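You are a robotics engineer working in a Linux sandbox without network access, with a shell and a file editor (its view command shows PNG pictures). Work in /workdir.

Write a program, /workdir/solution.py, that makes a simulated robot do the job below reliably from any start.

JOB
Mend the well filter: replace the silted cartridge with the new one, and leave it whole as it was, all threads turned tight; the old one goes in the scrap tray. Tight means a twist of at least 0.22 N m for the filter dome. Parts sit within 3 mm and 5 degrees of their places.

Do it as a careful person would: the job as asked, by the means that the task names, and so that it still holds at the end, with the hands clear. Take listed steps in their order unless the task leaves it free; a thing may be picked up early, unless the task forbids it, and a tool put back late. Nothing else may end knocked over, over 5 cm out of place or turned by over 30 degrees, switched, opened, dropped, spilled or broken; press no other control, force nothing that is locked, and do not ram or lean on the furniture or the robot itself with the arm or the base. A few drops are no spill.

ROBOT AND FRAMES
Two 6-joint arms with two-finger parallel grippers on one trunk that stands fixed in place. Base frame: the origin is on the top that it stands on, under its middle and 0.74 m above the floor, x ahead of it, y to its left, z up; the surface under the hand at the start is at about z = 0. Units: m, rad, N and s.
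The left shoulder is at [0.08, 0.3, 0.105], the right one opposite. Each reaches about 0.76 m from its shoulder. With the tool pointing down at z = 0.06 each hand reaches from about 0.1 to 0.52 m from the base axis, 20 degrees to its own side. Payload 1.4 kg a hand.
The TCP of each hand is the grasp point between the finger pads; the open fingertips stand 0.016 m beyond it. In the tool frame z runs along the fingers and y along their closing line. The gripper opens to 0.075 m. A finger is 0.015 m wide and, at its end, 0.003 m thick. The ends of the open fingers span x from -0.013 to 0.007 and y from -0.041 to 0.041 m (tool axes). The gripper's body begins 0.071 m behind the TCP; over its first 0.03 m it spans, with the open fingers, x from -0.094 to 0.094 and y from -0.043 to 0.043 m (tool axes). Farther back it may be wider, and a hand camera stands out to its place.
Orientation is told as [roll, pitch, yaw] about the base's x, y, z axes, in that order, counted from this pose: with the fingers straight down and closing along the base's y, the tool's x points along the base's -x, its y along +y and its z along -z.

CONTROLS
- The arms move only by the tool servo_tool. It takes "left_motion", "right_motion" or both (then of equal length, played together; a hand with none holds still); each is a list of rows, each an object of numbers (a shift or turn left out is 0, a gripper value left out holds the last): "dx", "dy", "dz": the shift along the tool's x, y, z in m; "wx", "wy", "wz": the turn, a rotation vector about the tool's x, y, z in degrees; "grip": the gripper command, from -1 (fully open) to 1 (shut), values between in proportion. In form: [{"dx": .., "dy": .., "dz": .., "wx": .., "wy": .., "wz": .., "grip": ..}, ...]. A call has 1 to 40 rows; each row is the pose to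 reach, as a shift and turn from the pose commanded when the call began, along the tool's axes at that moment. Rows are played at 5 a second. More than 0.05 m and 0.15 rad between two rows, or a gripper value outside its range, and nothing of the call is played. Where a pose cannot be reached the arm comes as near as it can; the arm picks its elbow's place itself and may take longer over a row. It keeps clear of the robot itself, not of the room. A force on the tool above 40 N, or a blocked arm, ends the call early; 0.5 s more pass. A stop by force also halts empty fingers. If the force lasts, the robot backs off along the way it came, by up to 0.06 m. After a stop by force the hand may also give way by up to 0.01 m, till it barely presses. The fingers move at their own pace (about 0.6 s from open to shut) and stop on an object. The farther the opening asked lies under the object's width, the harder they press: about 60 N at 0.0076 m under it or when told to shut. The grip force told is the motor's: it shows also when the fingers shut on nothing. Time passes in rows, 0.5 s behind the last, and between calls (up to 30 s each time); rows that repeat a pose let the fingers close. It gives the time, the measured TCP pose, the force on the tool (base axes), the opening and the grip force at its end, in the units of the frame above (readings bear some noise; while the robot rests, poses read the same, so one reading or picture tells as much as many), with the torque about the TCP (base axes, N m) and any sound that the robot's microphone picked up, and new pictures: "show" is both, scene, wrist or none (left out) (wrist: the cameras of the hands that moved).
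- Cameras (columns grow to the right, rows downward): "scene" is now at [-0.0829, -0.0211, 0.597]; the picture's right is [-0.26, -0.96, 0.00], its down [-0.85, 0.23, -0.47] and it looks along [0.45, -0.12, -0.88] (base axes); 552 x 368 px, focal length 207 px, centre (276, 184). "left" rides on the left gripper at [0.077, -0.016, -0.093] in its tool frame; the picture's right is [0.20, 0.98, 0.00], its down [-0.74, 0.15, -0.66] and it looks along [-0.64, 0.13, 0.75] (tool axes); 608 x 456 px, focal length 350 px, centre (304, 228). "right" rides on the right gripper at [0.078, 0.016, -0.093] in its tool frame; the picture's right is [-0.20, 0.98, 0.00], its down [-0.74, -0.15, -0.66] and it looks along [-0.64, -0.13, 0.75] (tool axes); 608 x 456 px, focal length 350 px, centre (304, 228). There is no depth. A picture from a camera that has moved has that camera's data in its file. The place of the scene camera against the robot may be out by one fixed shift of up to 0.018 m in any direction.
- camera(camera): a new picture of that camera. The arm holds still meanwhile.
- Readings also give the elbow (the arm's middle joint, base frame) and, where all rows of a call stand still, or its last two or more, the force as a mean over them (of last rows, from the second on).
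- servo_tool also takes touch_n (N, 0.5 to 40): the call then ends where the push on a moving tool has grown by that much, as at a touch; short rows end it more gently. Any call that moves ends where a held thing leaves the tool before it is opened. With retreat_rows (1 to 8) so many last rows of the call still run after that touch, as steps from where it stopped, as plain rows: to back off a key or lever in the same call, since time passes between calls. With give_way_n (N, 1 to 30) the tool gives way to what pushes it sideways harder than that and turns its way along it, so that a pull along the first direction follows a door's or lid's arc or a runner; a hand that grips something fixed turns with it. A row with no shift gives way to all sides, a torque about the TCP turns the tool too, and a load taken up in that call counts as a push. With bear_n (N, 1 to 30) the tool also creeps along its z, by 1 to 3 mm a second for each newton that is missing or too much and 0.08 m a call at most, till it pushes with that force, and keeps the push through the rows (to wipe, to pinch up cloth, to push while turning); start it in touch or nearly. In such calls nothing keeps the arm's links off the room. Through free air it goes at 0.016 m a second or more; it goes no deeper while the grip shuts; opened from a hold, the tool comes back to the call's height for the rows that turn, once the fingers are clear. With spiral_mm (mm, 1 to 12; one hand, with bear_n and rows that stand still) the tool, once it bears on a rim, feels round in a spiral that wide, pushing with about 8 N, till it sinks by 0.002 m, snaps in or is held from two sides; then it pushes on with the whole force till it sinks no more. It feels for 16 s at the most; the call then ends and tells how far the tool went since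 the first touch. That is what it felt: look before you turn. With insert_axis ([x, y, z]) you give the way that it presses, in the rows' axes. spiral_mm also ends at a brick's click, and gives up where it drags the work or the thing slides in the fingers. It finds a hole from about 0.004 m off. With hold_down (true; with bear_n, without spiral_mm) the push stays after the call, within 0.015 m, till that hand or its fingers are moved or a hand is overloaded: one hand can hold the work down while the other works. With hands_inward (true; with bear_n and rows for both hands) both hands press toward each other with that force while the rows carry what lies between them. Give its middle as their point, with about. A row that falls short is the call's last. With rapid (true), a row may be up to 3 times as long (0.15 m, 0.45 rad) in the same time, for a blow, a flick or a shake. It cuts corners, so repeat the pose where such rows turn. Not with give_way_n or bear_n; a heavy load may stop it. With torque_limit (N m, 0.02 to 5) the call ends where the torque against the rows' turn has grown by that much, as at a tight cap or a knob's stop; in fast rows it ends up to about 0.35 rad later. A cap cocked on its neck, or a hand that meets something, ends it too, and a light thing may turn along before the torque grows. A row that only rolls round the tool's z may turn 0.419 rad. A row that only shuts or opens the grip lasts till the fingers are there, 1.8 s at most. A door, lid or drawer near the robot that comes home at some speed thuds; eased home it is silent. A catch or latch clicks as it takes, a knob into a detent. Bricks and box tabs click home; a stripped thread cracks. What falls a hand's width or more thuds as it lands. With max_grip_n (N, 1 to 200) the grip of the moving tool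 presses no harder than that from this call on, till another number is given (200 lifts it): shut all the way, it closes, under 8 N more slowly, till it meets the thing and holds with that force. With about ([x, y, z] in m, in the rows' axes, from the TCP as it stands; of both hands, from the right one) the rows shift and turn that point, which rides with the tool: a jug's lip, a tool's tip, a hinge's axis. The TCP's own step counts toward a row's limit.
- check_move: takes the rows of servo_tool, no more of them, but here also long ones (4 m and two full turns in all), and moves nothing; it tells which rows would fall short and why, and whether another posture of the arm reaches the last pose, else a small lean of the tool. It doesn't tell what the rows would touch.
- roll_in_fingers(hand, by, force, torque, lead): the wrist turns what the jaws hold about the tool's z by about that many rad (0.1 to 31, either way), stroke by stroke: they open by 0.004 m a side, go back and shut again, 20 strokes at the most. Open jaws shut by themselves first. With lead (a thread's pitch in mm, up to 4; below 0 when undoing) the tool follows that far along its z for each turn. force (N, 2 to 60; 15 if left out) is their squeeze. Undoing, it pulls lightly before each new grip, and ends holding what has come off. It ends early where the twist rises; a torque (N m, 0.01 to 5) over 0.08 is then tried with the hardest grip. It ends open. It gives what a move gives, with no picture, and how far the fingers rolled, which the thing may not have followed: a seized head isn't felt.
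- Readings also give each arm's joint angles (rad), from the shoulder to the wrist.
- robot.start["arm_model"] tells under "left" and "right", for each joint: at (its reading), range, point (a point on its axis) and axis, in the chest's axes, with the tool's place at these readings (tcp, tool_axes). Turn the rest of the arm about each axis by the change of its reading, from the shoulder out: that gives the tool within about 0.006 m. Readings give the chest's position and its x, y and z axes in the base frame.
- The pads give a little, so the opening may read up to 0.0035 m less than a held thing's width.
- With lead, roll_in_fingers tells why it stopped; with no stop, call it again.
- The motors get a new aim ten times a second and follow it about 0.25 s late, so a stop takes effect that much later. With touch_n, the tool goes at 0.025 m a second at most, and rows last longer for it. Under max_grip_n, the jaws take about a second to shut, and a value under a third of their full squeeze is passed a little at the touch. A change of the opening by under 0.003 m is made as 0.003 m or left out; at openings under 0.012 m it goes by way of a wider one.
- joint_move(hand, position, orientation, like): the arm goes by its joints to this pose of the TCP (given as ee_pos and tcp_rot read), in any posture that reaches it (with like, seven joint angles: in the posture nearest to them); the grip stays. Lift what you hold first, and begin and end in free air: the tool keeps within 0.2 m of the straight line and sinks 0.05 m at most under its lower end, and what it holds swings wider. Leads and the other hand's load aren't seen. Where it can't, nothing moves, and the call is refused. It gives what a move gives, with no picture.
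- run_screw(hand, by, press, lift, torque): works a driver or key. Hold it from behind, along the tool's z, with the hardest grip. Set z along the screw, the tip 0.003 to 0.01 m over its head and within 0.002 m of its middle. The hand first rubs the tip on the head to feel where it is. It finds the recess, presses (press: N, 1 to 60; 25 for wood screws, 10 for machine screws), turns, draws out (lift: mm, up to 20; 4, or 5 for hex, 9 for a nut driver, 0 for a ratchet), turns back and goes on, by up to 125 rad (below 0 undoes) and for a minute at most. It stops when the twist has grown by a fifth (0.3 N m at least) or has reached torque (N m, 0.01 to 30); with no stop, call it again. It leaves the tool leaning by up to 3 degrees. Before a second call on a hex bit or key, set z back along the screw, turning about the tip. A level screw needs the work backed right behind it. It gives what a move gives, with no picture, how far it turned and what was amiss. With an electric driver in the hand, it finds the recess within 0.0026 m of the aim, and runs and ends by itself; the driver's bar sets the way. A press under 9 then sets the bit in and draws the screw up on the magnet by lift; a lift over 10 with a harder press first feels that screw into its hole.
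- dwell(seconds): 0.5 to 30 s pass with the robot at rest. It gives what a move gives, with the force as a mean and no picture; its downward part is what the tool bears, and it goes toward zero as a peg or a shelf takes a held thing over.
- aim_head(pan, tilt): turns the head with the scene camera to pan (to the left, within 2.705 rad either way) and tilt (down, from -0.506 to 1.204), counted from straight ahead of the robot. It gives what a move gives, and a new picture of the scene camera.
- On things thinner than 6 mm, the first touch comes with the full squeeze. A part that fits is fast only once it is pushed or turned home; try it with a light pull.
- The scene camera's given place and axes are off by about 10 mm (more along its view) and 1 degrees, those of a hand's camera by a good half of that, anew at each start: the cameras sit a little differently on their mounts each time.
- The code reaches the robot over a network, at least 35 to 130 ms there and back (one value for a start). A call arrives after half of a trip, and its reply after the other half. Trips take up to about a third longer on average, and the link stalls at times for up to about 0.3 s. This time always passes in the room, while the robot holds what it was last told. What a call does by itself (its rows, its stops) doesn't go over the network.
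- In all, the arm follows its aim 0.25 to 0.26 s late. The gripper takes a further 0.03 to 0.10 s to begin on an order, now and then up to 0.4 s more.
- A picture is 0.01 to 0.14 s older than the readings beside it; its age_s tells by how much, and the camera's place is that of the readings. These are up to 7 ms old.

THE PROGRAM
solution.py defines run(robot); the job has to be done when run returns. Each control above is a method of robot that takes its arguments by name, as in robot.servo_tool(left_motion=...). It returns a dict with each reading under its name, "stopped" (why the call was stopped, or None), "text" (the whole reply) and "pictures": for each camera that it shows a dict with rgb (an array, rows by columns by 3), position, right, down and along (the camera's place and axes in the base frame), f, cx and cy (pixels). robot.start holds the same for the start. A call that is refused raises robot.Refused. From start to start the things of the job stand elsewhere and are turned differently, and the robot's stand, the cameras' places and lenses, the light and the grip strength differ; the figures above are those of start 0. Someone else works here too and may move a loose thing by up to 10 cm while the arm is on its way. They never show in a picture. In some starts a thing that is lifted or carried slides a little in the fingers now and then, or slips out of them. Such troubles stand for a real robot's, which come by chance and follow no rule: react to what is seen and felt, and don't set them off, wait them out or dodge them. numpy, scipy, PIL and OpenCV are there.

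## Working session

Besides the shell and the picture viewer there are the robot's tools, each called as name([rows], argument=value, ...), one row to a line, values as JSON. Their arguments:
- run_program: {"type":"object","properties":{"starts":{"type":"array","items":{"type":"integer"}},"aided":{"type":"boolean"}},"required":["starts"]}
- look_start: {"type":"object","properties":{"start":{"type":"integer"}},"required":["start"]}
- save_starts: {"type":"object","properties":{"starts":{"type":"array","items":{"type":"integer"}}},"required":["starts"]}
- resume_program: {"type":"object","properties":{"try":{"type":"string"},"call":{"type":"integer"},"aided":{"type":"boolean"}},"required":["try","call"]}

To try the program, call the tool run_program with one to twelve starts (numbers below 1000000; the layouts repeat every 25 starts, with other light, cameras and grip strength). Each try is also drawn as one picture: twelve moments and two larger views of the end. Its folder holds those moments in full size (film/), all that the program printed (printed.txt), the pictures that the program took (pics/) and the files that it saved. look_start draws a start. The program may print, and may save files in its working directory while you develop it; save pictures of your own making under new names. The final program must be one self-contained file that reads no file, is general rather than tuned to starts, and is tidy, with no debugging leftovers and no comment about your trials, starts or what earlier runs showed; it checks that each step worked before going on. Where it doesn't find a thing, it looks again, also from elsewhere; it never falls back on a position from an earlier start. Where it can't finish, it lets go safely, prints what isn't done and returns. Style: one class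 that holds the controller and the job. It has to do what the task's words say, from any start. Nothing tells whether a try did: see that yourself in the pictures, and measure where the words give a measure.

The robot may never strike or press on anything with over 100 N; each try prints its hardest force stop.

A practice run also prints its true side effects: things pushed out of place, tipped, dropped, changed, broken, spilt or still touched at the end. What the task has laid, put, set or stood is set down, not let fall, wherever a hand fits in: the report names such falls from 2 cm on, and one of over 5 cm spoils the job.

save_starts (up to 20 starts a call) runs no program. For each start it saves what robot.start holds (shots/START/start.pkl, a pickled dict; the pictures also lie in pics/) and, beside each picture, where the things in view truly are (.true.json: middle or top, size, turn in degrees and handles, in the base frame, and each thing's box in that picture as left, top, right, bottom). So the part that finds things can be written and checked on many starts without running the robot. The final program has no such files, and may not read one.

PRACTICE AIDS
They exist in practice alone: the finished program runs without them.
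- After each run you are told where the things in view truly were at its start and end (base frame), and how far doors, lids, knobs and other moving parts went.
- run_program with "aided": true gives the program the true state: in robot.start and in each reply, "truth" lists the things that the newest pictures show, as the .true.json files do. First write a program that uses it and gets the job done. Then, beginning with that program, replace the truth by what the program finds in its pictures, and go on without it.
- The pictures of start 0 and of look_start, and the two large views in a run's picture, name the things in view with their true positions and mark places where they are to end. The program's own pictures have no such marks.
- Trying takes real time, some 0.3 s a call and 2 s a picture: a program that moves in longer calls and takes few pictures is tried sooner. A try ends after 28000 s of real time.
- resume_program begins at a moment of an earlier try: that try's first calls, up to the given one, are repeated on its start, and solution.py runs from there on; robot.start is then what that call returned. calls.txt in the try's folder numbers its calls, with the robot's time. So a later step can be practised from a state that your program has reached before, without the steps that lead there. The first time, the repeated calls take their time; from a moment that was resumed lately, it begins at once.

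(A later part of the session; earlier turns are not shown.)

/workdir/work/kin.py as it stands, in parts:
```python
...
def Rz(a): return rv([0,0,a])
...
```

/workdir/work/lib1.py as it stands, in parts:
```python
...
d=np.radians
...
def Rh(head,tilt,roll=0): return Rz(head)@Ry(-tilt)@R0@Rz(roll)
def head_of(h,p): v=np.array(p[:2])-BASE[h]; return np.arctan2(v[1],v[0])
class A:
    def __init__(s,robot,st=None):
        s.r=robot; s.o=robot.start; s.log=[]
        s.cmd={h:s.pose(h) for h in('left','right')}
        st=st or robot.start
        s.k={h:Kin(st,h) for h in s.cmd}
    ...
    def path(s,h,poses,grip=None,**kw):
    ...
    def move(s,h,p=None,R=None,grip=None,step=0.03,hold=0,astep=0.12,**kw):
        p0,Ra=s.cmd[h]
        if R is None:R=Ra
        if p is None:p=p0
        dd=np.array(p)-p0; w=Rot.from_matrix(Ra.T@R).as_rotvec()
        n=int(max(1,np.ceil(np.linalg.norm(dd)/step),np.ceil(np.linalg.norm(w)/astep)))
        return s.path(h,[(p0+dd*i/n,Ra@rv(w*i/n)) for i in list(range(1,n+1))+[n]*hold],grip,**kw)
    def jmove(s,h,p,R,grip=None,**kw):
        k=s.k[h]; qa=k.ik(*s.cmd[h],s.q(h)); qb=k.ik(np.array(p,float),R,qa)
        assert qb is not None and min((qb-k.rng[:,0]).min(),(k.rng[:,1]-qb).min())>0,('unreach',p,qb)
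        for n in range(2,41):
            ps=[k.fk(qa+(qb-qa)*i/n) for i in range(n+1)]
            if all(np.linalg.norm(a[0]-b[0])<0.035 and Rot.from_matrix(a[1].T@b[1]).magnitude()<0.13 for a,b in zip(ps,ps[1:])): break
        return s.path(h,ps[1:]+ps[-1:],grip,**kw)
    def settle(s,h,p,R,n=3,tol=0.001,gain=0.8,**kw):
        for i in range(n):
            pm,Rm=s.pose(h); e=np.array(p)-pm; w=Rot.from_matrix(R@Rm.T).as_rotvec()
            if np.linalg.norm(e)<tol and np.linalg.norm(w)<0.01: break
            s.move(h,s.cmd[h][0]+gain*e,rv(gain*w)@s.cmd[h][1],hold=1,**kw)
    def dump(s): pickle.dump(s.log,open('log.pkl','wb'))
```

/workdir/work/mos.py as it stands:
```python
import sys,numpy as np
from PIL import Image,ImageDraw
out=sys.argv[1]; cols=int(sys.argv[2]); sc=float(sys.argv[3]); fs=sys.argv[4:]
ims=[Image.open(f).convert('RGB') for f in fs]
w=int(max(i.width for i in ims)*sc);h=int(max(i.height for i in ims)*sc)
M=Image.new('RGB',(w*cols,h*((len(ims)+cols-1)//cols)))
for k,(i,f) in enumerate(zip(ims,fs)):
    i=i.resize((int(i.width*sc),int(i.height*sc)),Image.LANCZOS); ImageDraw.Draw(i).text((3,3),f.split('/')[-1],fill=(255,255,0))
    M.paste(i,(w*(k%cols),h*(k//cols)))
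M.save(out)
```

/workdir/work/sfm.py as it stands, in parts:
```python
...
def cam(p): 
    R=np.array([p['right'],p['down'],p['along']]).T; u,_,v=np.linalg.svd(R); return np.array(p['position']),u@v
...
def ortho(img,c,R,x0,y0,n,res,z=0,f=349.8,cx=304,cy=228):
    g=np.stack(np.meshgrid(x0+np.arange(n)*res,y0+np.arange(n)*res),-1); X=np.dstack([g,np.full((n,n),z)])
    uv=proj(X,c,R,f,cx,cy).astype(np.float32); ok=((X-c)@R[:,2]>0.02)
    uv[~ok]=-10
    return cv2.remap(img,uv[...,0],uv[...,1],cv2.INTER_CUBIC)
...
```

View /workdir/work/a.png

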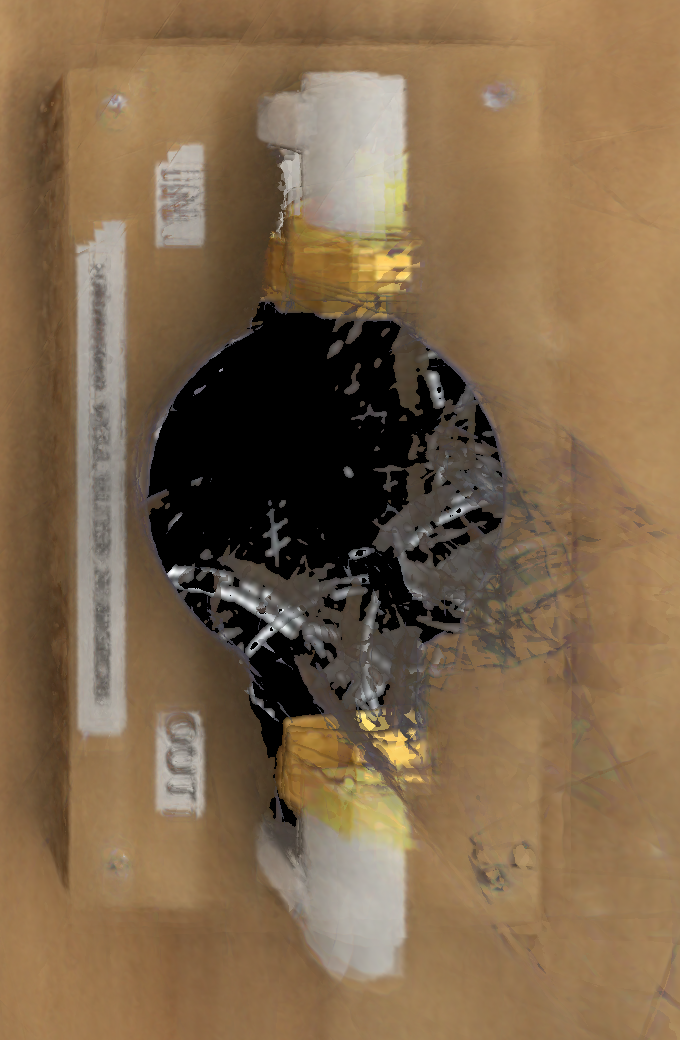

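```bash
cd /workdir; cat > work/t3.py <<'E'
from sfm import *
import warnings; warnings.simplefilter('ignore')
L=pickle.load(open('runs/005_start0/log.pkl','rb'))
L=[l for l in L if l['pictures']]
P=[l['pictures']['left'] for l in L]; poses=[cam(p) for p in P]
ps,X,good=pickle.load(open('work/ba0.pkl','rb'))
X=X[good>=4]
def rr(a):
    h=X[:,2]-a[0]-a[1]*(X[:,0]-.25)-a[2]*(X[:,1]-.1); return np.where(h>a[3]/2,h-a[3],h)
f=least_squares(rr,[0.005,-0.014,0,0.012],loss='cauchy',f_scale=0.0005); a=f.x
print(a,np.degrees(a[1:3]),np.median(abs(f.fun)))
hz=X[:,2]-a[0]-a[1]*(X[:,0]-.25)-a[2]*(X[:,1]-.1)
print(np.histogram(hz*1e3,np.arange(-6,24))[0])
Rg=Rot.align_vectors([[0,0,1]],[[-a[1],-a[2],1]])[0].as_matrix(); o=np.array([.25,.1,a[0]])
ps=[(Rg@(c-o)+[.25,.1,0],Rg@R) for c,R in ps]
pickle.dump(ps,open('work/ba1.pkl','wb'))
for (c,R),(c0,Rr),l in list(zip(ps,poses,L))[:13]: print(np.round((c-c0)*1e3,1),np.round(np.degrees(Rot.from_matrix(R@Rr.T).as_rotvec()),2))
ims=np.array([ortho(p['rgb'],*q,0.17,-0.03,1040,0.00025,a[3]) for p,q in zip(P,ps)]).astype(float)
ims[(ims.max(-1)<70)|(ims[...,2]>ims[...,0]+10)]=np.nan
M=np.nan_to_num(np.nanmedian(ims[:13],0)).astype(np.uint8)[:,:680]
cv2.imwrite('work/a.png',cv2.flip(M[...,::-1],0))
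E
python3 work/t3.py 2>&1 | grep -v Warn
```

```text
[0.00407589 0.00306667 0.00289537 0.01423959] [0.17570737 0.16589234] 0.002682186624488733
[ 1  0  1  4 12 23 24  6  4  3  4  4  6  3  2  7  5  8  6 21 38  6  4  0
  2  1  1  4  2]
[ 0.4 -0.3 -4.1] [-0.34 -0.05 -0.35]
[ 1.2 -1.4 -2.6] [-0.18  0.13 -0.26]
[ 0.4  0.9 -4.3] [-0.17  0.06 -0.13]
[ 0.5 -1.1 -3.6] [-0.34 -0.18 -0.22]
[-0.7  1.3 -5.6] [-0.76 -0.48  0.01]
[-2.6  2.6 -6.5] [-0.86 -0.67  0.25]
[ 0.5 -0.5 -4.8] [-0.28 -0.03 -0.02]
[ 1.4  0.9 -3.8] [-0.18 -0.14 -0.2 ]
[ 2.   2.4 -4. ] [-0.27  0.18 -0.24]
[ 2.2  3.6 -5.2] [-0.53  0.32 -0.06]
[ 0.4  5.5 -5.4] [-0.76  0.41 -0.34]
[ 2.   2.9 -4.4] [-0.59  0.41 -0.16]
[ 0.7 -0.8 -2.6] [-0.28  0.17 -0.21]
```

View /workdir/work/a.png

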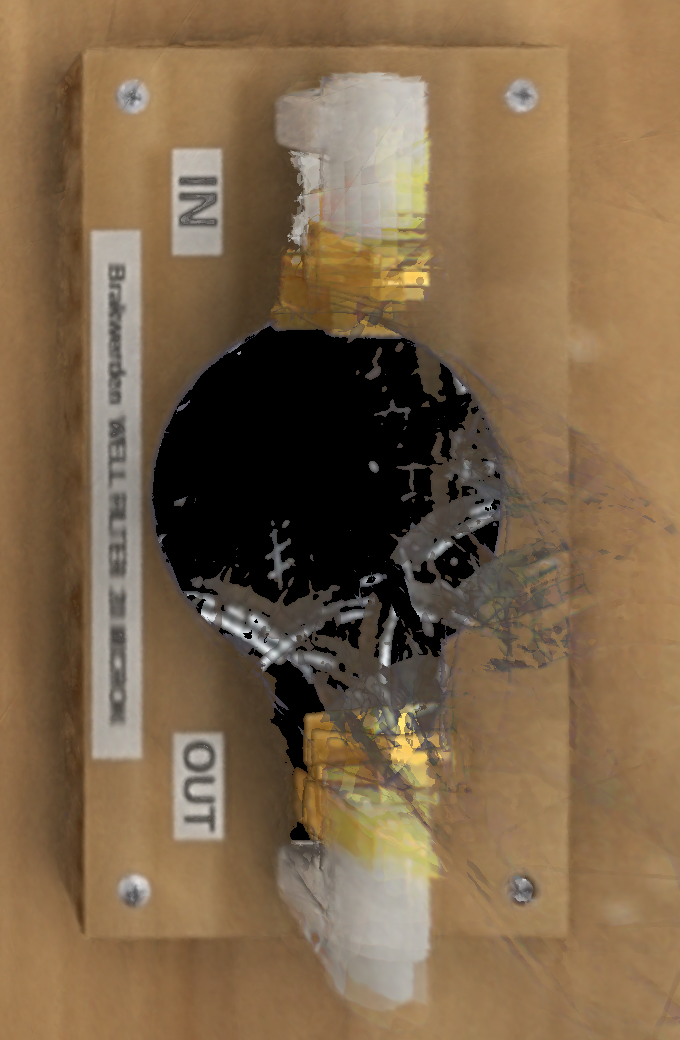

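```bash
cd /workdir; cat >> work/lib1.py <<'E'
def tr(o,*names):
    return '  '.join(f"{t['name']} {t['centre']} y{t['yaw']} t{t['tilt']}" for t in o.get('truth',[]) if any(n in t['name'] for n in names) and 'centre' in t)
E
cat work/kin.py work/lib1.py > solution.py; cat >> solution.py <<'E'
def run(robot):
    a=A(robot); h='left'; c=np.array([0.25,0.1,0])
    Z=lambda z:c+[0,0,z]
    try:
        a.jmove(h,[0.3,0.3,0.22],Rh(0,d(20)))
        a.jmove(h,Z(0.2),Rh(d(-46),d(15),d(44)))
        a.move(h,Z(0.172),Rh(d(-90),0),grip=0,hold=1,show='wrist')
        a.move(h,Z(0.153),hold=1,step=0.005,show='wrist')
        a.settle(h,Z(0.153),Rh(d(-90),0))
        a.move(h,grip=1,hold=2,show='wrist')
        ang=-90
        for k in range(6):
            for s in ([5,5,5,5,10,30,30,30,30] if k==0 else [60,60,60]):
                ang+=s
                a.move(h,R=Rz(d(s))@a.cmd[h][1],astep=0.12); 
            o=robot.camera(camera='scene'); print(tr(o,'dome'))
            z=[t for t in o['truth'] if 'dome' in t['name']][0]['foot_top_z'][1]+0.002
            a.move(h,grip=-1,hold=1)
            a.move(h,Z(z+0.005))
            p=a.cmd[h][0]
            a.path(h,[(p,Rh(d(60-15*i),0)) for i in range(1,13)])
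            a.move(h,Z(z),grip=0,hold=1,show='wrist')
            a.move(h,grip=1,hold=2)
            ang=-120
            if z>0.166: break
    finally: a.dump()
E
```

```text
(no output)
```

run_program(starts=[0], aided=true)

```text
start 0: the program ran to its end; ended at 106 s after 66 calls; force stops 0; side effects: wf dome is still touched; picture: runs/006_start0/film.png
truly, at the start (base frame, m): new cartridge middle [0.073, -0.091, 0.035], turned -170.0 degrees; wire screen middle [0.25, 0.1, 0.071], turned -90.0 degrees; filter dome middle [0.25, 0.1, 0.102], turned -90.0 degrees; scrap top [0.27, -0.29, 0.004], turned -90.0 degrees; scrap tray middle [0.27, -0.29, 0.018], turned -90.0 degrees; leaflet middle [0.568, 0.021, 0.133], turned -106.0 degrees; seal grease box middle [0.665, -0.64, 0.028], turned -75.0 degrees
truly, at the end (base frame, m): new cartridge middle [0.073, -0.091, 0.035], turned -170.0 degrees; wire screen middle [0.25, 0.1, 0.071], turned -90.0 degrees; filter dome middle [0.25, 0.1, 0.111], turned -120.0 degrees; scrap top [0.27, -0.29, 0.004], turned -90.0 degrees; scrap tray middle [0.27, -0.29, 0.018], turned -90.0 degrees; leaflet middle [0.568, 0.021, 0.133], turned -106.0 degrees; seal grease box middle [0.665, -0.64, 0.028], turned -75.0 degrees
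 -0.4] M [-0.14, -0.07, -0.03] w 0.0125 59.7
50 t=78.2 [0.25, 0.1, 0.159] [0.0, 0.0, -60.0] -> [0.2531, 0.1004, 0.159] [0.5, -0.2, -62.2] F [-2.1, 5.4, -0.3] M [0.04, 0.24, -0.08] w 0.0125 60.1
51 t=80.6 [0.25, 0.1, 0.159] [0.0, 0.0, 0.0] -> [0.2542, 0.1027, 0.1586] [0.6, -1.1, -1.6] F [5.2, -4.3, 6.7] M [0.41, -0.03, -0.06] w 0.0125 59.8
52 t=83.0 [0.25, 0.1, 0.159] [0.0, 0.0, 60.0] -> [0.2526, 0.1042, 0.1581] [-0.2, -1.8, 58.3] F [4.0, -2.7, 3.7] M [0.33, -0.19, -0.1] w 0.0125 60.1
filter dome [0.25, 0.1, 0.109] y59.0 t0
54 t=84.9 [0.25, 0.1, 0.159] [0.0, 0.0, 60.0] -> [0.2531, 0.1047, 0.1579] [-0.2, -2.0, 59.1] F [-0.1, 0.1, 1.1] M [-0.03, 0.0, -0.03] w 0.0748 0.1
55 t=85.7 [0.25, 0.1, 0.165] [0.0, 0.0, 60.0] -> [0.2526, 0.101, 0.1636] [-0.4, -0.5, 59.6] F [-0.6, -0.4, -3.8] M [-0.02, -0.12, -0.03] w 0.0748 0.1
56 t=88.6 [0.25, 0.1, 0.165] [0.0, 0.0, -120.0] -> [0.2475, 0.1009, 0.1649] [-0.2, 0.3, -117.1] F [2.8, -4.2, 2.4] M [0.01, 0.01, 0.03] w 0.0748 0.0
57 t=89.6 [0.25, 0.1, 0.16] [0.0, 0.0, -120.0] -> [0.2488, 0.1013, 0.1606] [-0.4, 0.3, -119.7] F [3.0, -4.9, 2.3] M [0.07, -0.03, 0.08] w 0.038 0.1
58 t=91.2 [0.25, 0.1, 0.16] [0.0, 0.0, -120.0] -> [0.2509, 0.0995, 0.1604] [0.3, 0.3, -120.1] F [4.1, -5.3, 2.7] M [0.15, 0.13, 0.0] w 0.0125 59.7
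59 t=93.5 [0.25, 0.1, 0.16] [0.0, 0.0, -60.0] -> [0.2536, 0.0996, 0.1603] [0.6, -0.5, -62.5] F [-0.5, 2.1, -1.0] M [0.51, 0.65, -0.13] w 0.0125 60.2
60 t=95.9 [0.25, 0.1, 0.16] [0.0, 0.0, 0.0] -> [0.255, 0.1019, 0.1597] [0.4, -1.4, -1.9] F [6.5, -1.6, 5.6] M [0.02, 0.19, -0.1] w 0.0125 60.3
61 t=98.4 [0.25, 0.1, 0.16] [0.0, 0.0, 60.0] -> [0.2536, 0.1054, 0.1593] [-0.3, -2.1, 58.4] F [3.6, -1.6, 4.9] M [0.35, -0.25, -0.11] w 0.0125 60.0
filter dome [0.25, 0.1, 0.111] y-121.0 t0
63 t=100.2 [0.25, 0.1, 0.16] [0.0, 0.0, 60.0] -> [0.2538, 0.1057, 0.1592] [-0.2, -2.2, 59.1] F [-0.4, 0.2, -0.1] M [-0.01, 0.01, 0.01] w 0.0748 0.0
64 t=101.0 [0.25, 0.1, 0.167] [0.0, 0.0, 60.0] -> [0.2521, 0.1005, 0.1657] [-0.4, -0.6, 59.6] F [-2.7, 4.0, -2.8] M [0.05, -0.11, -0.05] w 0.0748 0.0
65 t=104.0 [0.25, 0.1, 0.167] [0.0, 0.0, -120.0] -> [0.2485, 0.1013, 0.1676] [-0.3, 0.2, -117.0] F [3.8, -4.5, 3.2] M [0.03, -0.03, 0.02] w 0.0748 0.0
66 t=105.0 [0.25, 0.1, 0.162] [0.0, 0.0, -120.0] -> [0.2492, 0.1016, 0.1617] [-0.4, 0.2, -119.7] F [3.8, -4.2, 2.8] M [0.04, 0.0, 0.04] w 0.0377 0.0
67 t=106.4 [0.25, 0.1, 0.162] [0.0, 0.0, -120.0] -> [0.2513, 0.1005, 0.1618] [0.2, 0.1, -119.9] F [3.8, -4.7, 1.6] M [0.28, 0.13, 0.05] w 0.0125 59.8
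```

```bash
cd /workdir; cat $(ls -d runs/* | tail -1)/printed.txt | cut -c1-260 | head -50
```

```text
2 t=1.8 [0.3, 0.3, 0.22] [-0.0, -20.0, -0.0] -> [0.2967, 0.3002, 0.218] [-0.3, -19.3, 0.4] F [3.2, 0.2, 3.3] M [-0.03, 0.05, 0.04] w 0.0751 0.0
3 t=5.2 [0.25, 0.1, 0.2] [10.5, -10.7, -91.0] -> [0.2484, 0.1007, 0.1999] [9.7, -10.8, -90.5] F [-2.1, 3.8, -4.1] M [0.04, 0.07, 0.05] w 0.0751 0.0
4 t=6.6 [0.25, 0.1, 0.172] [0.0, 0.0, -90.0] -> [0.2513, 0.0993, 0.172] [0.6, -0.4, -89.7] F [-3.9, 3.7, -4.6] M [0.0, -0.08, 0.07] w 0.0371 0.2
5 t=8.2 [0.25, 0.1, 0.153] [0.0, 0.0, -90.0] -> [0.2499, 0.1017, 0.1542] [0.0, 0.5, -89.7] F [3.3, -5.4, 2.8] M [0.07, 0.02, 0.06] w 0.0371 0.1
6 t=9.2 [0.2501, 0.0986, 0.152] [0.0, -0.4, -90.2] -> [0.2501, 0.1001, 0.1531] [0.1, 0.3, -89.9] F [2.1, -2.6, 3.2] M [0.09, 0.0, 0.02] w 0.0371 0.0
7 t=11.0 [0.2501, 0.0986, 0.152] [0.0, -0.4, -90.2] -> [0.2524, 0.1, 0.1531] [0.6, 0.2, -90.1] F [0.0, 0.6, 0.3] M [0.27, 0.07, 0.1] w 0.0125 59.7
8 t=11.8 [0.2501, 0.0986, 0.152] [0.0, -0.4, -85.2] -> [0.2531, 0.1006, 0.1529] [0.4, 0.0, -88.8] F [-3.8, 2.4, 0.6] M [0.48, 0.0, -0.47] w 0.0125 60.2
9 t=12.6 [0.2501, 0.0986, 0.152] [0.0, -0.4, -80.2] -> [0.2531, 0.1005, 0.1529] [0.5, 0.1, -84.3] F [3.8, -1.0, 5.1] M [0.18, 0.61, -0.46] w 0.0125 59.7
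10 t=13.3 [0.2501, 0.0986, 0.152] [0.0, -0.4, -75.2] -> [0.2533, 0.1006, 0.1528] [0.5, 0.1, -79.0] F [-1.4, 2.3, 0.5] M [0.44, 0.5, -0.43] w 0.0125 60.2
11 t=14.1 [0.2501, 0.0986, 0.152] [0.0, -0.4, -70.2] -> [0.2533, 0.1005, 0.153] [0.6, 0.1, -73.5] F [-2.3, 4.2, 0.7] M [0.28, 0.33, -0.32] w 0.0125 59.8
12 t=15.1 [0.2501, 0.0986, 0.152] [0.0, -0.4, -60.2] -> [0.2533, 0.1005, 0.1527] [0.7, -0.4, -62.7] F [1.7, 0.0, 4.1] M [0.48, 0.57, -0.15] w 0.0125 60.3
13 t=16.7 [0.2501, 0.0986, 0.152] [0.0, -0.4, -30.2] -> [0.2533, 0.1005, 0.1527] [0.9, -0.9, -32.3] F [6.1, -3.3, 5.0] M [-0.04, 0.34, -0.07] w 0.0125 60.1
14 t=18.4 [0.2501, 0.0986, 0.152] [0.0, -0.4, -0.2] -> [0.2537, 0.1019, 0.1525] [0.8, -1.4, -1.9] F [3.8, -1.5, 2.7] M [-0.37, -0.5, -0.1] w 0.0125 60.6
15 t=20.0 [0.2501, 0.0986, 0.152] [0.0, -0.4, 29.8] -> [0.2541, 0.1033, 0.152] [0.5, -1.9, 28.0] F [3.2, -1.4, 4.2] M [0.01, -0.47, -0.1] w 0.0125 60.3
16 t=21.7 [0.2501, 0.0986, 0.152] [0.0, -0.4, 59.8] -> [0.2528, 0.1039, 0.1519] [-0.3, -2.2, 58.4] F [5.3, -3.1, 5.2] M [0.64, -0.11, -0.09] w 0.0125 60.3
filter dome [0.25, 0.1, 0.103] y59.0 t0
18 t=23.6 [0.2501, 0.0986, 0.152] [0.0, -0.4, 59.8] -> [0.253, 0.104, 0.1517] [-0.4, -2.4, 58.8] F [-0.1, -0.6, -0.3] M [0.01, -0.01, -0.02] w 0.0751 0.0
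19 t=24.4 [0.25, 0.1, 0.159] [0.0, -0.4, 59.8] -> [0.2523, 0.1006, 0.1576] [-0.4, -0.9, 59.3] F [-3.2, 1.4, -4.0] M [0.04, -0.07, -0.05] w 0.0751 0.2
20 t=27.4 [0.25, 0.1, 0.159] [0.0, 0.0, -120.0] -> [0.2484, 0.1024, 0.1597] [-0.3, 0.2, -117.0] F [2.8, -3.7, 2.5] M [0.03, -0.03, 0.03] w 0.0751 0.1
21 t=28.4 [0.25, 0.1, 0.154] [0.0, 0.0, -120.0] -> [0.2492, 0.1018, 0.1547] [-0.4, 0.2, -119.7] F [3.6, -4.8, 2.8] M [0.07, 0.03, 0.02] w 0.0371 0.1
22 t=29.9 [0.25, 0.1, 0.154] [0.0, 0.0, -120.0] -> [0.2512, 0.1001, 0.1545] [0.0, 0.1, -119.8] F [-3.1, 3.6, 0.1] M [0.01, -0.11, 0.0] w 0.0125 60.2
23 t=32.3 [0.25, 0.1, 0.154] [0.0, 0.0, -60.0] -> [0.2532, 0.1005, 0.1544] [0.7, -0.5, -62.6] F [1.0, 1.0, 1.9] M [0.5, 0.65, -0.12] w 0.0125 60.2
24 t=34.7 [0.25, 0.1, 0.154] [0.0, 0.0, 0.0] -> [0.2549, 0.1028, 0.154] [0.4, -1.2, -1.9] F [3.6, -2.4, 5.2] M [-0.16, -0.55, -0.11] w 0.0125 60.2
25 t=37.1 [0.25, 0.1, 0.154] [0.0, 0.0, 60.0] -> [0.2538, 0.1054, 0.1535] [-0.3, -1.8, 58.3] F [2.8, -3.1, 4.4] M [0.71, -0.19, -0.09] w 0.0125 60.1
filter dome [0.25, 0.1, 0.105] y-121.0 t0
27 t=39.0 [0.25, 0.1, 0.154] [0.0, 0.0, 60.0] -> [0.254, 0.1055, 0.1534] [-0.3, -2.0, 59.0] F [0.2, 0.0, 0.6] M [0.03, -0.01, 0.01] w 0.0745 0.1
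28 t=39.8 [0.25, 0.1, 0.161] [0.0, 0.0, 60.0] -> [0.2525, 0.1005, 0.1604] [-0.5, -0.4, 59.4] F [-3.1, 4.0, -3.9] M [0.03, -0.09, -0.05] w 0.0745 0.1
29 t=42.8 [0.25, 0.1, 0.161] [0.0, 0.0, -120.0] -> [0.2489, 0.102, 0.1615] [-0.1, 0.1, -116.8] F [3.6, -4.2, 1.8] M [0.06, -0.05, 0.03] w 0.0745 0.1
30 t=43.8 [0.25, 0.1, 0.156] [0.0, 0.0, -120.0] -> [0.249, 0.1019, 0.1563] [-0.4, 0.2, -119.5] F [3.1, -4.1, 2.9] M [0.08, 0.07, 0.03] w 0.0377 0.1
31 t=45.1 [0.25, 0.1, 0.156] [0.0, 0.0, -120.0] -> [0.2509, 0.1, 0.1559] [0.3, 0.2, -119.8] F [5.9, -4.3, 3.5] M [0.1, 0.24, 0.0] w 0.0125 60.4
32 t=47.5 [0.25, 0.1, 0.156] [0.0, 0.0, -60.0] -> [0.2537, 0.1008, 0.1561] [0.5, -0.3, -62.1] F [2.7, -3.8, 3.9] M [0.56, 0.46, -0.11] w 0.0125 59.7
33 t=50.0 [0.25, 0.1, 0.156] [0.0, 0.0, 0.0] -> [0.2542, 0.1021, 0.1555] [0.7, -0.9, -1.7] F [4.0, -1.6, 4.4] M [-0.31, -0.47, -0.13] w 0.0125 59.8
34 t=52.5 [0.25, 0.1, 0.156] [0.0, 0.0, 60.0] -> [0.2531, 0.1043, 0.1552] [0.0, -1.8, 58.7] F [6.2, -3.3, 5.2] M [0.69, -0.1, -0.11] w 0.0125 59.7
filter dome [0.25, 0.1, 0.106] y59.0 t0
36 t=54.4 [0.25, 0.1, 0.156] [0.0, 0.0, 60.0] -> [0.2534, 0.1046, 0.155] [-0.2, -2.0, 59.7] F [0.3, 0.7, -0.2] M [0.03, -0.06, 0.01] w 0.0745 0.0
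37 t=55.2 [0.25, 0.1, 0.162] [0.0, 0.0, 60.0] -> [0.2515, 0.101, 0.1601] [-0.4, -0.6, 59.8] F [0.9, 0.0, -2.3] M [0.02, -0.07, -0.07] w 0.0745 0.1
38 t=58.2 [0.25, 0.1, 0.162] [0.0, 0.0, -120.0] -> [0.2489, 0.1022, 0.1617] [-0.4, 0.3, -116.9] F [3.7, -5.0, 3.4] M [0.05, -0.03, 0.07] w 0.0745 0.0
39 t=59.1 [0.25, 0.1, 0.157] [0.0, 0.0, -120.0] -> [0.2501, 0.1016, 0.1573] [-0.3, 0.2, -119.6] F [4.0, -4.5, 2.6] M [0.09, 0.0, 0.05] w 0.0377 0.1
40 t=60.5 [0.25, 0.1, 0.157] [0.0, 0.0, -120.0] -> [0.2516, 0.1004, 0.1568] [0.0, 0.2, -119.7] F [-1.0, 1.6, 0.5] M [-0.02, -0.14, 0.01] w 0.0125 60.2
41 t=62.9 [0.25, 0.1, 0.157] [0.0, 0.0, -60.0] -> [0.2536, 0.1007, 0.1571] [0.6, -0.1, -62.1] F [-0.4, 0.9, -0.6] M [0.55, 0.5, -0.12] w 0.0125 59.9
42 t=65.3 [0.25, 0.1, 0.157] [0.0, 0.0, 0.0] -> [0.254, 0.1024, 0.1567] [0.5, -1.0, -1.7] F [5.1, -3.2, 4.7] M [0.23, 0.07, -0.08] w 0.0125 60.4
43 t=67.8 [0.25, 0.1, 0.157] [0.0, 0.0, 60.0] -> [0.253, 0.1041, 0.1559] [0.2, -1.7, 58.6] F [3.9, -3.3, 1.9] M [0.12, -0.34, -0.14] w 0.0125 60.4
filter dome [0.25, 0.1, 0.108] y-121.0 t0
45 t=69.7 [0.25, 0.1, 0.157] [0.0, 0.0, 60.0] -> [0.2533, 0.1045, 0.1556] [0.2, -1.9, 59.3] F [1.0, -0.1, 0.5] M [-0.03, -0.02, 0.01] w 0.0748 0.0
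46 t=70.5 [0.25, 0.1, 0.164] [0.0, 0.0, 60.0] -> [0.2526, 0.1003, 0.1623] [-0.3, -0.4, 59.4] F [-1.8, 1.8, -3.6] M [0.02, -0.1, -0.08] w 0.0748 0.0
47 t=73.5 [0.25, 0.1, 0.164] [0.0, 0.0, -120.0] -> [0.2481, 0.1021, 0.1637] [-0.3, 0.2, -116.9] F [3.0, -3.5, 2.7] M [0.06, -0.02, 0.03] w 0.0748 0.1
48 t=74.5 [0.25, 0.1, 0.159] [0.0, 0.0, -120.0] -> [0.2492, 0.1018, 0.1594] [-0.4, 0.2, -119.7] F [2.3, -2.6, 1.4] M [0.03, 0.04, 0.03] w 0.0377 0.1
49 t=75.8 [0.25, 0.1, 0.159] [0.0, 0.0, -120.0] -> [0.2513, 0.1005, 0.1588] [0.2, 0.3, -120.0] F [-2.9, 5.6, -0.4] M [-0.14, -0.07, -0.03] w 0.0125 59.7
50 t=78.2 [0.25, 0.1, 0.159] [0.0, 0.0, -60.0] -> [0.2531, 0.1004, 0.159] [0.5, -0.2, -62.2] F [-2.1, 5.4, -0.3] M [0.04, 0.24, -0.08] w 0.0125 60.1
51 t=80.6 [0.25, 0.1, 0.159] [0.0, 0.0, 0.0] -> [0.2542, 0.1027, 0.1586] [0.6, -1.1, -1.6] F [5.2, -4.3, 6.7] M [0.41, -0.03, -0.06] w 0.0125 59.8
```

```bash
cd /workdir; sed -i 's/st=st or robot.start/st=st or (robot.start if "arm_model" in robot.start else pickle.load(open("\/workdir\/shots\/0\/start.pkl","rb")))/' work/lib1.py
cat work/kin.py work/lib1.py > solution.py; cat >> solution.py <<'E'
def run(robot):
    a=A(robot); h='left'; c=np.array([0.25,0.1,0])
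    Z=lambda z:c+[0,0,z]
    print('arm_model' in robot.start)
    a.cmd[h]=(Z(0.162),Rh(d(-120),0))
    try:
        a.move(h,Z(0.170),hold=1,show='both'); print(tr(a.o,'dome'))
        for k in range(2):
            for s in [45]*4:
                a.move(h,R=Rz(d(s))@a.cmd[h][1],astep=0.12,show='wrist'); print(tr(a.o,'dome'))
            z=[t for t in a.o['truth'] if 'dome' in t['name']][0]['foot_top_z'][1]+0.002
            if z>0.167: break
            a.move(h,Z(z),grip=-1,hold=1)
            p=a.cmd[h][0]
            a.path(h,[(p,Rh(d(60-15*i),0)) for i in range(1,13)])
            a.move(h,grip=1,hold=2)
            a.move(h,Z(0.172),hold=1)
    finally: a.dump()
E
```

```text
(no output)
```

resume_program(try="006_start0", call=66, aided=true)

```text
start 0: the program ran to its end; ended at 115 s after 5 calls; force stops 0; side effects: wf dome is still touched; picture: runs/007_start0/film.png
truly, at the start (base frame, m): new cartridge middle [0.073, -0.091, 0.035], turned -170.0 degrees; wire screen middle [0.25, 0.1, 0.071], turned -90.0 degrees; filter dome middle [0.25, 0.1, 0.102], turned -90.0 degrees; scrap top [0.27, -0.29, 0.004], turned -90.0 degrees; scrap tray middle [0.27, -0.29, 0.018], turned -90.0 degrees; leaflet middle [0.568, 0.021, 0.133], turned -106.0 degrees; seal grease box middle [0.665, -0.64, 0.028], turned -75.0 degrees
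truly, at the end (base frame, m): new cartridge middle [0.073, -0.091, 0.035], turned -170.0 degrees; wire screen middle [0.248, 0.099, 0.071], turned -86.0 degrees; sealing bung middle [0.249, 0.099, 0.106], turned -86.0 degrees; filter dome middle [0.247, 0.096, 0.12], turned 59.0 degrees; scrap top [0.27, -0.29, 0.004], turned -90.0 degrees; scrap tray middle [0.27, -0.29, 0.018], turned -90.0 degrees; leaflet middle [0.568, 0.021, 0.133], turned -106.0 degrees; seal grease box middle [0.665, -0.64, 0.028], turned -75.0 degrees
True
2 t=107.4 [0.25, 0.1, 0.17] [0.0, 0.0, -120.0] -> [0.2512, 0.1004, 0.1632] [-0.5, 0.3, -119.9] F [-4.3, 11.0, -27.3] M [-0.18, -0.38, -0.02] w 0.0125 60.1
filter dome [0.25, 0.1, 0.111] y-120.0 t0
3 t=109.4 [0.25, 0.1, 0.17] [0.0, 0.0, -75.0] -> [0.2512, 0.0986, 0.1696] [0.0, -0.3, -76.5] F [-4.3, 3.9, -5.8] M [-0.04, 0.02, -0.04] w 0.0125 60.0
filter dome [0.248, 0.097, 0.119] y-77.0 t1
4 t=111.4 [0.25, 0.1, 0.17] [0.0, 0.0, -30.0] -> [0.2527, 0.099, 0.1698] [-0.2, -0.4, -31.6] F [4.2, -5.2, 1.7] M [-0.03, -0.02, -0.04] w 0.0125 60.3
filter dome [0.248, 0.096, 0.119] y-32.0 t1
5 t=113.4 [0.25, 0.1, 0.17] [0.0, 0.0, 15.0] -> [0.2509, 0.1009, 0.1695] [0.1, -0.1, 13.5] F [4.8, -3.9, 1.5] M [-0.03, 0.0, -0.05] w 0.0125 59.9
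filter dome [0.246, 0.097, 0.12] y13.0 t0
6 t=115.4 [0.25, 0.1, 0.17] [0.0, 0.0, 60.0] -> [0.2507, 0.1011, 0.169] [0.0, -0.5, 58.5] F [4.1, -3.4, 2.7] M [0.02, -0.03, -0.02] w 0.0125 59.7
filter dome [0.247, 0.096, 0.12] y58.0 t0
```

```bash
cd /workdir; tail -3 runs/007_start0/calls.txt
cat work/kin.py work/lib1.py > solution.py; cat >> solution.py <<'E'
def run(robot):
    a=A(robot); h='left'; c=np.array([0.25,0.1,0])
    Z=lambda z:c+[0,0,z]
    a.cmd[h]=(Z(0.162),Rh(d(-120),0))
    try:
        a.move(h,R=Rh(d(-46),0),hold=1); print(tr(a.o,'dome'))
        a.move(h,grip=0,hold=1)
        a.move(h,R=Rh(d(-46),d(20)),hold=1,show='wrist'); print(tr(a.o,'dome'))
        a.move(h,grip=1,hold=2,show='wrist')
        for z in [0.18,0.2,0.22,0.24]:
            a.move(h,Z(z),step=0.005,show='both'); print(tr(a.o,'dome','scre','bung','silt'))
        R=Rh(d(-5),d(20))
        a.move(h,[0.33,0.28,0.24],R,show='wrist')
        a.move(h,[0.33,0.28,0.115],R,show='wrist')
        a.move(h,[0.33,0.28,0.09],R,step=0.004,touch_n=6,show='wrist'); print(tr(a.o,'dome'))
        a.move(h,grip=0,hold=2)
        a.move(h,[0.31,0.28,0.16],grip=-1,show='wrist'); print(tr(a.o,'dome'))
        a.jmove(h,[0.2,0.24,0.16],Rh(d(-5),d(15)),show='wrist')
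        for az,dist,z,tilt in [(-46,0.07,0.16,10),(-46,0.03,0.16,5),(-46,0.09,0.11,10),(-100,0.06,0.15,5),(-120,0.03,0.15,0),(-20,0.06,0.15,10),(20,0.05,0.15,5),(-46,0.0,0.15,0)]:
            p=c-dist*np.array([np.cos(d(az)),np.sin(d(az)),0]); p[2]=z
            hd=head_of(h,p)
            R=Rh(hd,d(tilt),hd-d(az))
            a.jmove(h,p,R,show='wrist')
    finally: a.dump()
E
```

```text
69 111.4 s servo_tool
70 113.4 s servo_tool
71 115.4 s servo_tool
```

resume_program(try="006_start0", call=66, aided=true)

```text
start 0: the program ran to its end; ended at 146 s after 22 calls; force stops 0; side effects: none; picture: runs/008_start0/film.png
truly, at the start (base frame, m): new cartridge middle [0.073, -0.091, 0.035], turned -170.0 degrees; wire screen middle [0.25, 0.1, 0.071], turned -90.0 degrees; filter dome middle [0.25, 0.1, 0.102], turned -90.0 degrees; scrap top [0.27, -0.29, 0.004], turned -90.0 degrees; scrap tray middle [0.27, -0.29, 0.018], turned -90.0 degrees; leaflet middle [0.568, 0.021, 0.133], turned -106.0 degrees; seal grease box middle [0.665, -0.64, 0.028], turned -75.0 degrees
truly, at the end (base frame, m): new cartridge middle [0.073, -0.091, 0.035], turned -170.0 degrees; wire screen middle [0.25, 0.099, 0.071], turned -90.0 degrees; sealing bung middle [0.25, 0.099, 0.106], turned -90.0 degrees; filter dome middle [0.326, 0.281, 0.049], turned -5.0 degrees; scrap top [0.27, -0.29, 0.004], turned -90.0 degrees; scrap tray middle [0.27, -0.29, 0.018], turned -90.0 degrees; leaflet middle [0.568, 0.021, 0.133], turned -106.0 degrees; seal grease box middle [0.665, -0.64, 0.028], turned -75.0 degrees
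 y-90.0 t0  sealing bung [0.25, 0.099, 0.106] y-90.0 t0  filter dome [0.251, 0.095, 0.19] y-47.0 t2
10 t=121.2 [0.33, 0.28, 0.24] [-0.0, -20.0, -5.0] -> [0.3307, 0.2802, 0.2414] [0.3, -20.1, -4.7] F [-4.9, 0.5, -6.1] M [-0.02, -0.04, 0.06] w 0.0125 59.8
11 t=122.8 [0.33, 0.28, 0.115] [-0.0, -20.0, -5.0] -> [0.3221, 0.2821, 0.1138] [0.1, -18.0, -4.6] F [5.1, -0.2, 0.9] M [0.09, 0.11, 0.05] w 0.0125 60.2
12 t=124.9 [0.33, 0.28, 0.09] [-0.0, -20.0, -5.0] -> [0.3254, 0.2815, 0.0967] [0.2, -19.2, -4.8] F [-4.0, 0.8, -1.5] M [0.08, -0.01, 0.02] w 0.0125 60.0 stopped in row 7 (left hand): the force on the tool changed by as much as was asked; the commanded pose now lies on the row's line, as far along as the tool got
filter dome [0.326, 0.281, 0.049] y-5.0 t0
13 t=126.7 [0.33, 0.28, 0.09] [-0.0, -20.0, -5.0] -> [0.3254, 0.2818, 0.0968] [0.2, -19.2, -4.8] F [-0.6, 0.2, -0.6] M [0.01, 0.0, -0.01] w 0.0374 0.0
14 t=127.9 [0.31, 0.28, 0.16] [-0.0, -20.0, -5.0] -> [0.3116, 0.2813, 0.1677] [0.2, -20.5, -5.1] F [-0.3, 0.5, -2.4] M [0.0, -0.1, 0.0] w 0.0751 0.0
filter dome [0.326, 0.281, 0.049] y-5.0 t0
15 t=129.5 [0.2, 0.24, 0.16] [0.0, -15.0, -5.0] -> [0.199, 0.2398, 0.1688] [-0.3, -14.6, -5.2] F [2.2, -0.8, 3.1] M [-0.08, -0.06, -0.04] w 0.0751 0.2
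16 t=131.5 [0.2014, 0.1504, 0.16] [-0.1, -10.0, -46.0] -> [0.1977, 0.1529, 0.1679] [-0.6, -8.7, -45.0] F [-2.4, 2.6, -2.8] M [0.09, 0.0, 0.06] w 0.0751 0.0
17 t=132.7 [0.2292, 0.1216, 0.16] [-0.0, -5.0, -46.0] -> [0.2274, 0.1207, 0.1664] [-0.4, -4.9, -45.5] F [-4.6, 3.0, -3.9] M [-0.04, -0.08, 0.05] w 0.0751 0.0
18 t=134.1 [0.1875, 0.1647, 0.11] [-0.1, -10.0, -46.0] -> [0.1838, 0.1663, 0.1192] [-0.6, -8.4, -45.6] F [3.1, -1.7, 2.4] M [0.08, 0.04, -0.03] w 0.0751 0.0
19 t=136.5 [0.2604, 0.1591, 0.15] [4.5, -2.1, -100.1] -> [0.2565, 0.1577, 0.1559] [3.7, -2.6, -99.2] F [-3.3, 2.7, -4.0] M [-0.1, 0.0, 0.05] w 0.0751 0.1
20 t=137.9 [0.265, 0.126, 0.15] [0.0, -0.0, -120.0] -> [0.2623, 0.1267, 0.1573] [-0.3, -0.3, -119.1] F [-3.5, 3.7, -3.2] M [0.0, -0.08, 0.08] w 0.0751 0.0
21 t=141.5 [0.1936, 0.1205, 0.15] [-5.5, -8.3, -19.6] -> [0.1906, 0.1229, 0.1587] [-5.0, -7.1, -20.1] F [1.4, -2.0, 0.8] M [0.14, -0.01, -0.02] w 0.0751 0.0
22 t=143.5 [0.203, 0.0829, 0.15] [-4.9, -1.2, 20.0] -> [0.2003, 0.0837, 0.1581] [-4.8, -0.7, 19.6] F [-3.8, 3.0, -3.0] M [-0.03, -0.08, -0.03] w 0.0751 0.1
23 t=146.1 [0.25, 0.1, 0.15] [-0.0, -0.0, -46.0] -> [0.2474, 0.0998, 0.1579] [-0.9, 0.3, -45.0] F [-4.7, 3.3, -3.6] M [-0.06, 0.0, 0.06] w 0.0751 0.1
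```

```bash
cd /workdir; P=$(ls -d runs/* | tail -1); head -20 $P/printed.txt | cut -c1-250; python3 work/mos.py work/a.png 4 0.7 $(ls $P/pics/0*_left.png | sed -n '3,4p;6p;8,20p')
```

```text
2 t=109.4 [0.25, 0.1, 0.162] [0.0, 0.0, -46.0] -> [0.2532, 0.1013, 0.1619] [0.8, -0.3, -47.0] F [-1.7, 2.1, 1.1] M [0.0, 0.02, -0.04] w 0.0125 60.1
filter dome [0.249, 0.1, 0.111] y-47.0 t1
3 t=110.6 [0.25, 0.1, 0.162] [0.0, 0.0, -46.0] -> [0.2515, 0.0999, 0.1616] [0.4, -0.3, -46.3] F [4.7, -2.9, 2.7] M [0.01, -0.1, -0.08] w 0.0374 0.1
4 t=112.0 [0.25, 0.1, 0.162] [-0.0, -20.0, -46.0] -> [0.2482, 0.1013, 0.1614] [0.0, -19.1, -46.2] F [3.5, -2.4, 3.6] M [0.03, 0.07, 0.01] w 0.0374 0.1
filter dome [0.25, 0.1, 0.111] y-47.0 t0
5 t=113.3 [0.25, 0.1, 0.162] [-0.0, -20.0, -46.0] -> [0.2498, 0.1014, 0.1618] [0.2, -19.4, -46.1] F [2.6, -2.1, 0.9] M [0.08, 0.04, -0.01] w 0.0125 60.0
6 t=114.8 [0.25, 0.1, 0.18] [-0.0, -20.0, -46.0] -> [0.2513, 0.0999, 0.1799] [0.2, -20.3, -46.1] F [-3.2, 3.2, -5.1] M [-0.02, -0.11, 0.05] w 0.0125 59.9
wire screen [0.25, 0.099, 0.071] y-90.0 t0  sealing bung [0.25, 0.099, 0.106] y-90.0 t0  filter dome [0.251, 0.097, 0.13] y-47.0 t2
7 t=116.3 [0.25, 0.1, 0.2] [-0.0, -20.0, -46.0] -> [0.2511, 0.0998, 0.1996] [0.2, -20.3, -46.2] F [-3.4, 3.4, -5.8] M [-0.05, -0.06, -0.02] w 0.0125 60.2
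wire screen [0.25, 0.099, 0.071] y-90.0 t0  sealing bung [0.25, 0.099, 0.106] y-90.0 t0  filter dome [0.251, 0.096, 0.15] y-47.0 t1
8 t=117.7 [0.25, 0.1, 0.22] [-0.0, -20.0, -46.0] -> [0.2515, 0.1001, 0.2192] [0.2, -20.3, -46.2] F [-3.8, 3.8, -6.3] M [-0.03, -0.05, -0.03] w 0.0125 60.0
wire screen [0.25, 0.099, 0.071] y-90.0 t0  sealing bung [0.25, 0.099, 0.106] y-90.0 t0  filter dome [0.251, 0.096, 0.17] y-47.0 t1
9 t=119.2 [0.25, 0.1, 0.24] [-0.0, -20.0, -46.0] -> [0.2525, 0.0992, 0.2393] [0.2, -20.4, -46.2] F [-2.9, 4.1, -6.7] M [-0.05, -0.09, -0.03] w 0.0125 60.1
wire screen [0.25, 0.099, 0.071] y-90.0 t0  sealing bung [0.25, 0.099, 0.106] y-90.0 t0  filter dome [0.251, 0.095, 0.19] y-47.0 t2
10 t=121.2 [0.33, 0.28, 0.24] [-0.0, -20.0, -5.0] -> [0.3307, 0.2802, 0.2414] [0.3, -20.1, -4.7] F [-4.9, 0.5, -6.1] M [-0.02, -0.04, 0.06] w 0.0125 59.8
11 t=122.8 [0.33, 0.28, 0.115] [-0.0, -20.0, -5.0] -> [0.3221, 0.2821, 0.1138] [0.1, -18.0, -4.6] F [5.1, -0.2, 0.9] M [0.09, 0.11, 0.05] w 0.0125 60.2
12 t=124.9 [0.33, 0.28, 0.09] [-0.0, -20.0, -5.0] -> [0.3254, 0.2815, 0.0967] [0.2, -19.2, -4.8] F [-4.0, 0.8, -1.5] M [0.08, -0.01, 0.02] w 0.0125 60.0 stopped in row 7 (left hand): the force on the tool changed by as much as was asked; the commande
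filter dome [0.326, 0.281, 0.049] y-5.0 t0
13 t=126.7 [0.33, 0.28, 0.09] [-0.0, -20.0, -5.0] -> [0.3254, 0.2818, 0.0968] [0.2, -19.2, -4.8] F [-0.6, 0.2, -0.6] M [0.01, 0.0, -0.01] w 0.0374 0.0
14 t=127.9 [0.31, 0.28, 0.16] [-0.0, -20.0, -5.0] -> [0.3116, 0.2813, 0.1677] [0.2, -20.5, -5.1] F [-0.3, 0.5, -2.4] M [0.0, -0.1, 0.0] w 0.0751 0.0
```

View /workdir/work/a.png

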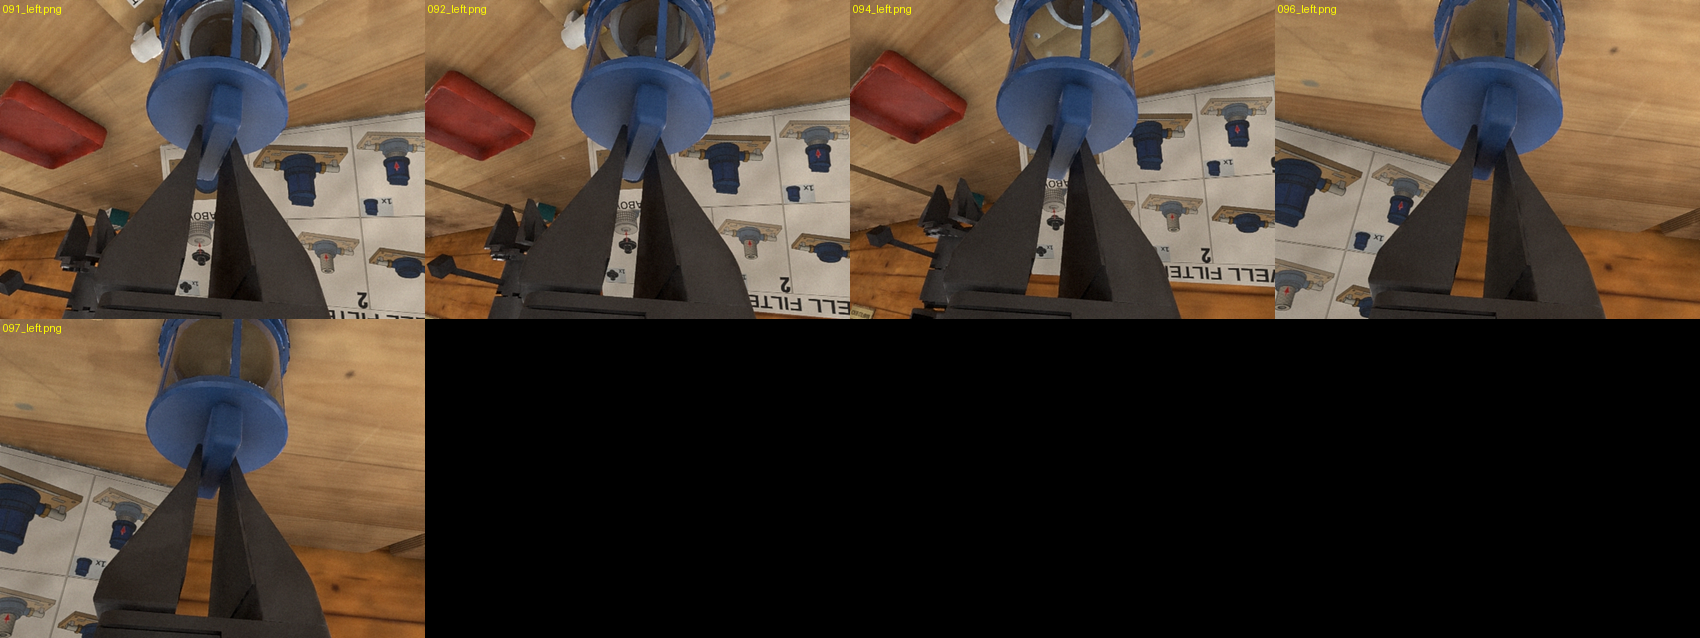

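```bash
cd /workdir; P=runs/008_start0; python3 work/mos.py work/a.png 3 0.9 $(ls $P/pics/1*_left.png | tail -9)
```

```text
(no output)
```

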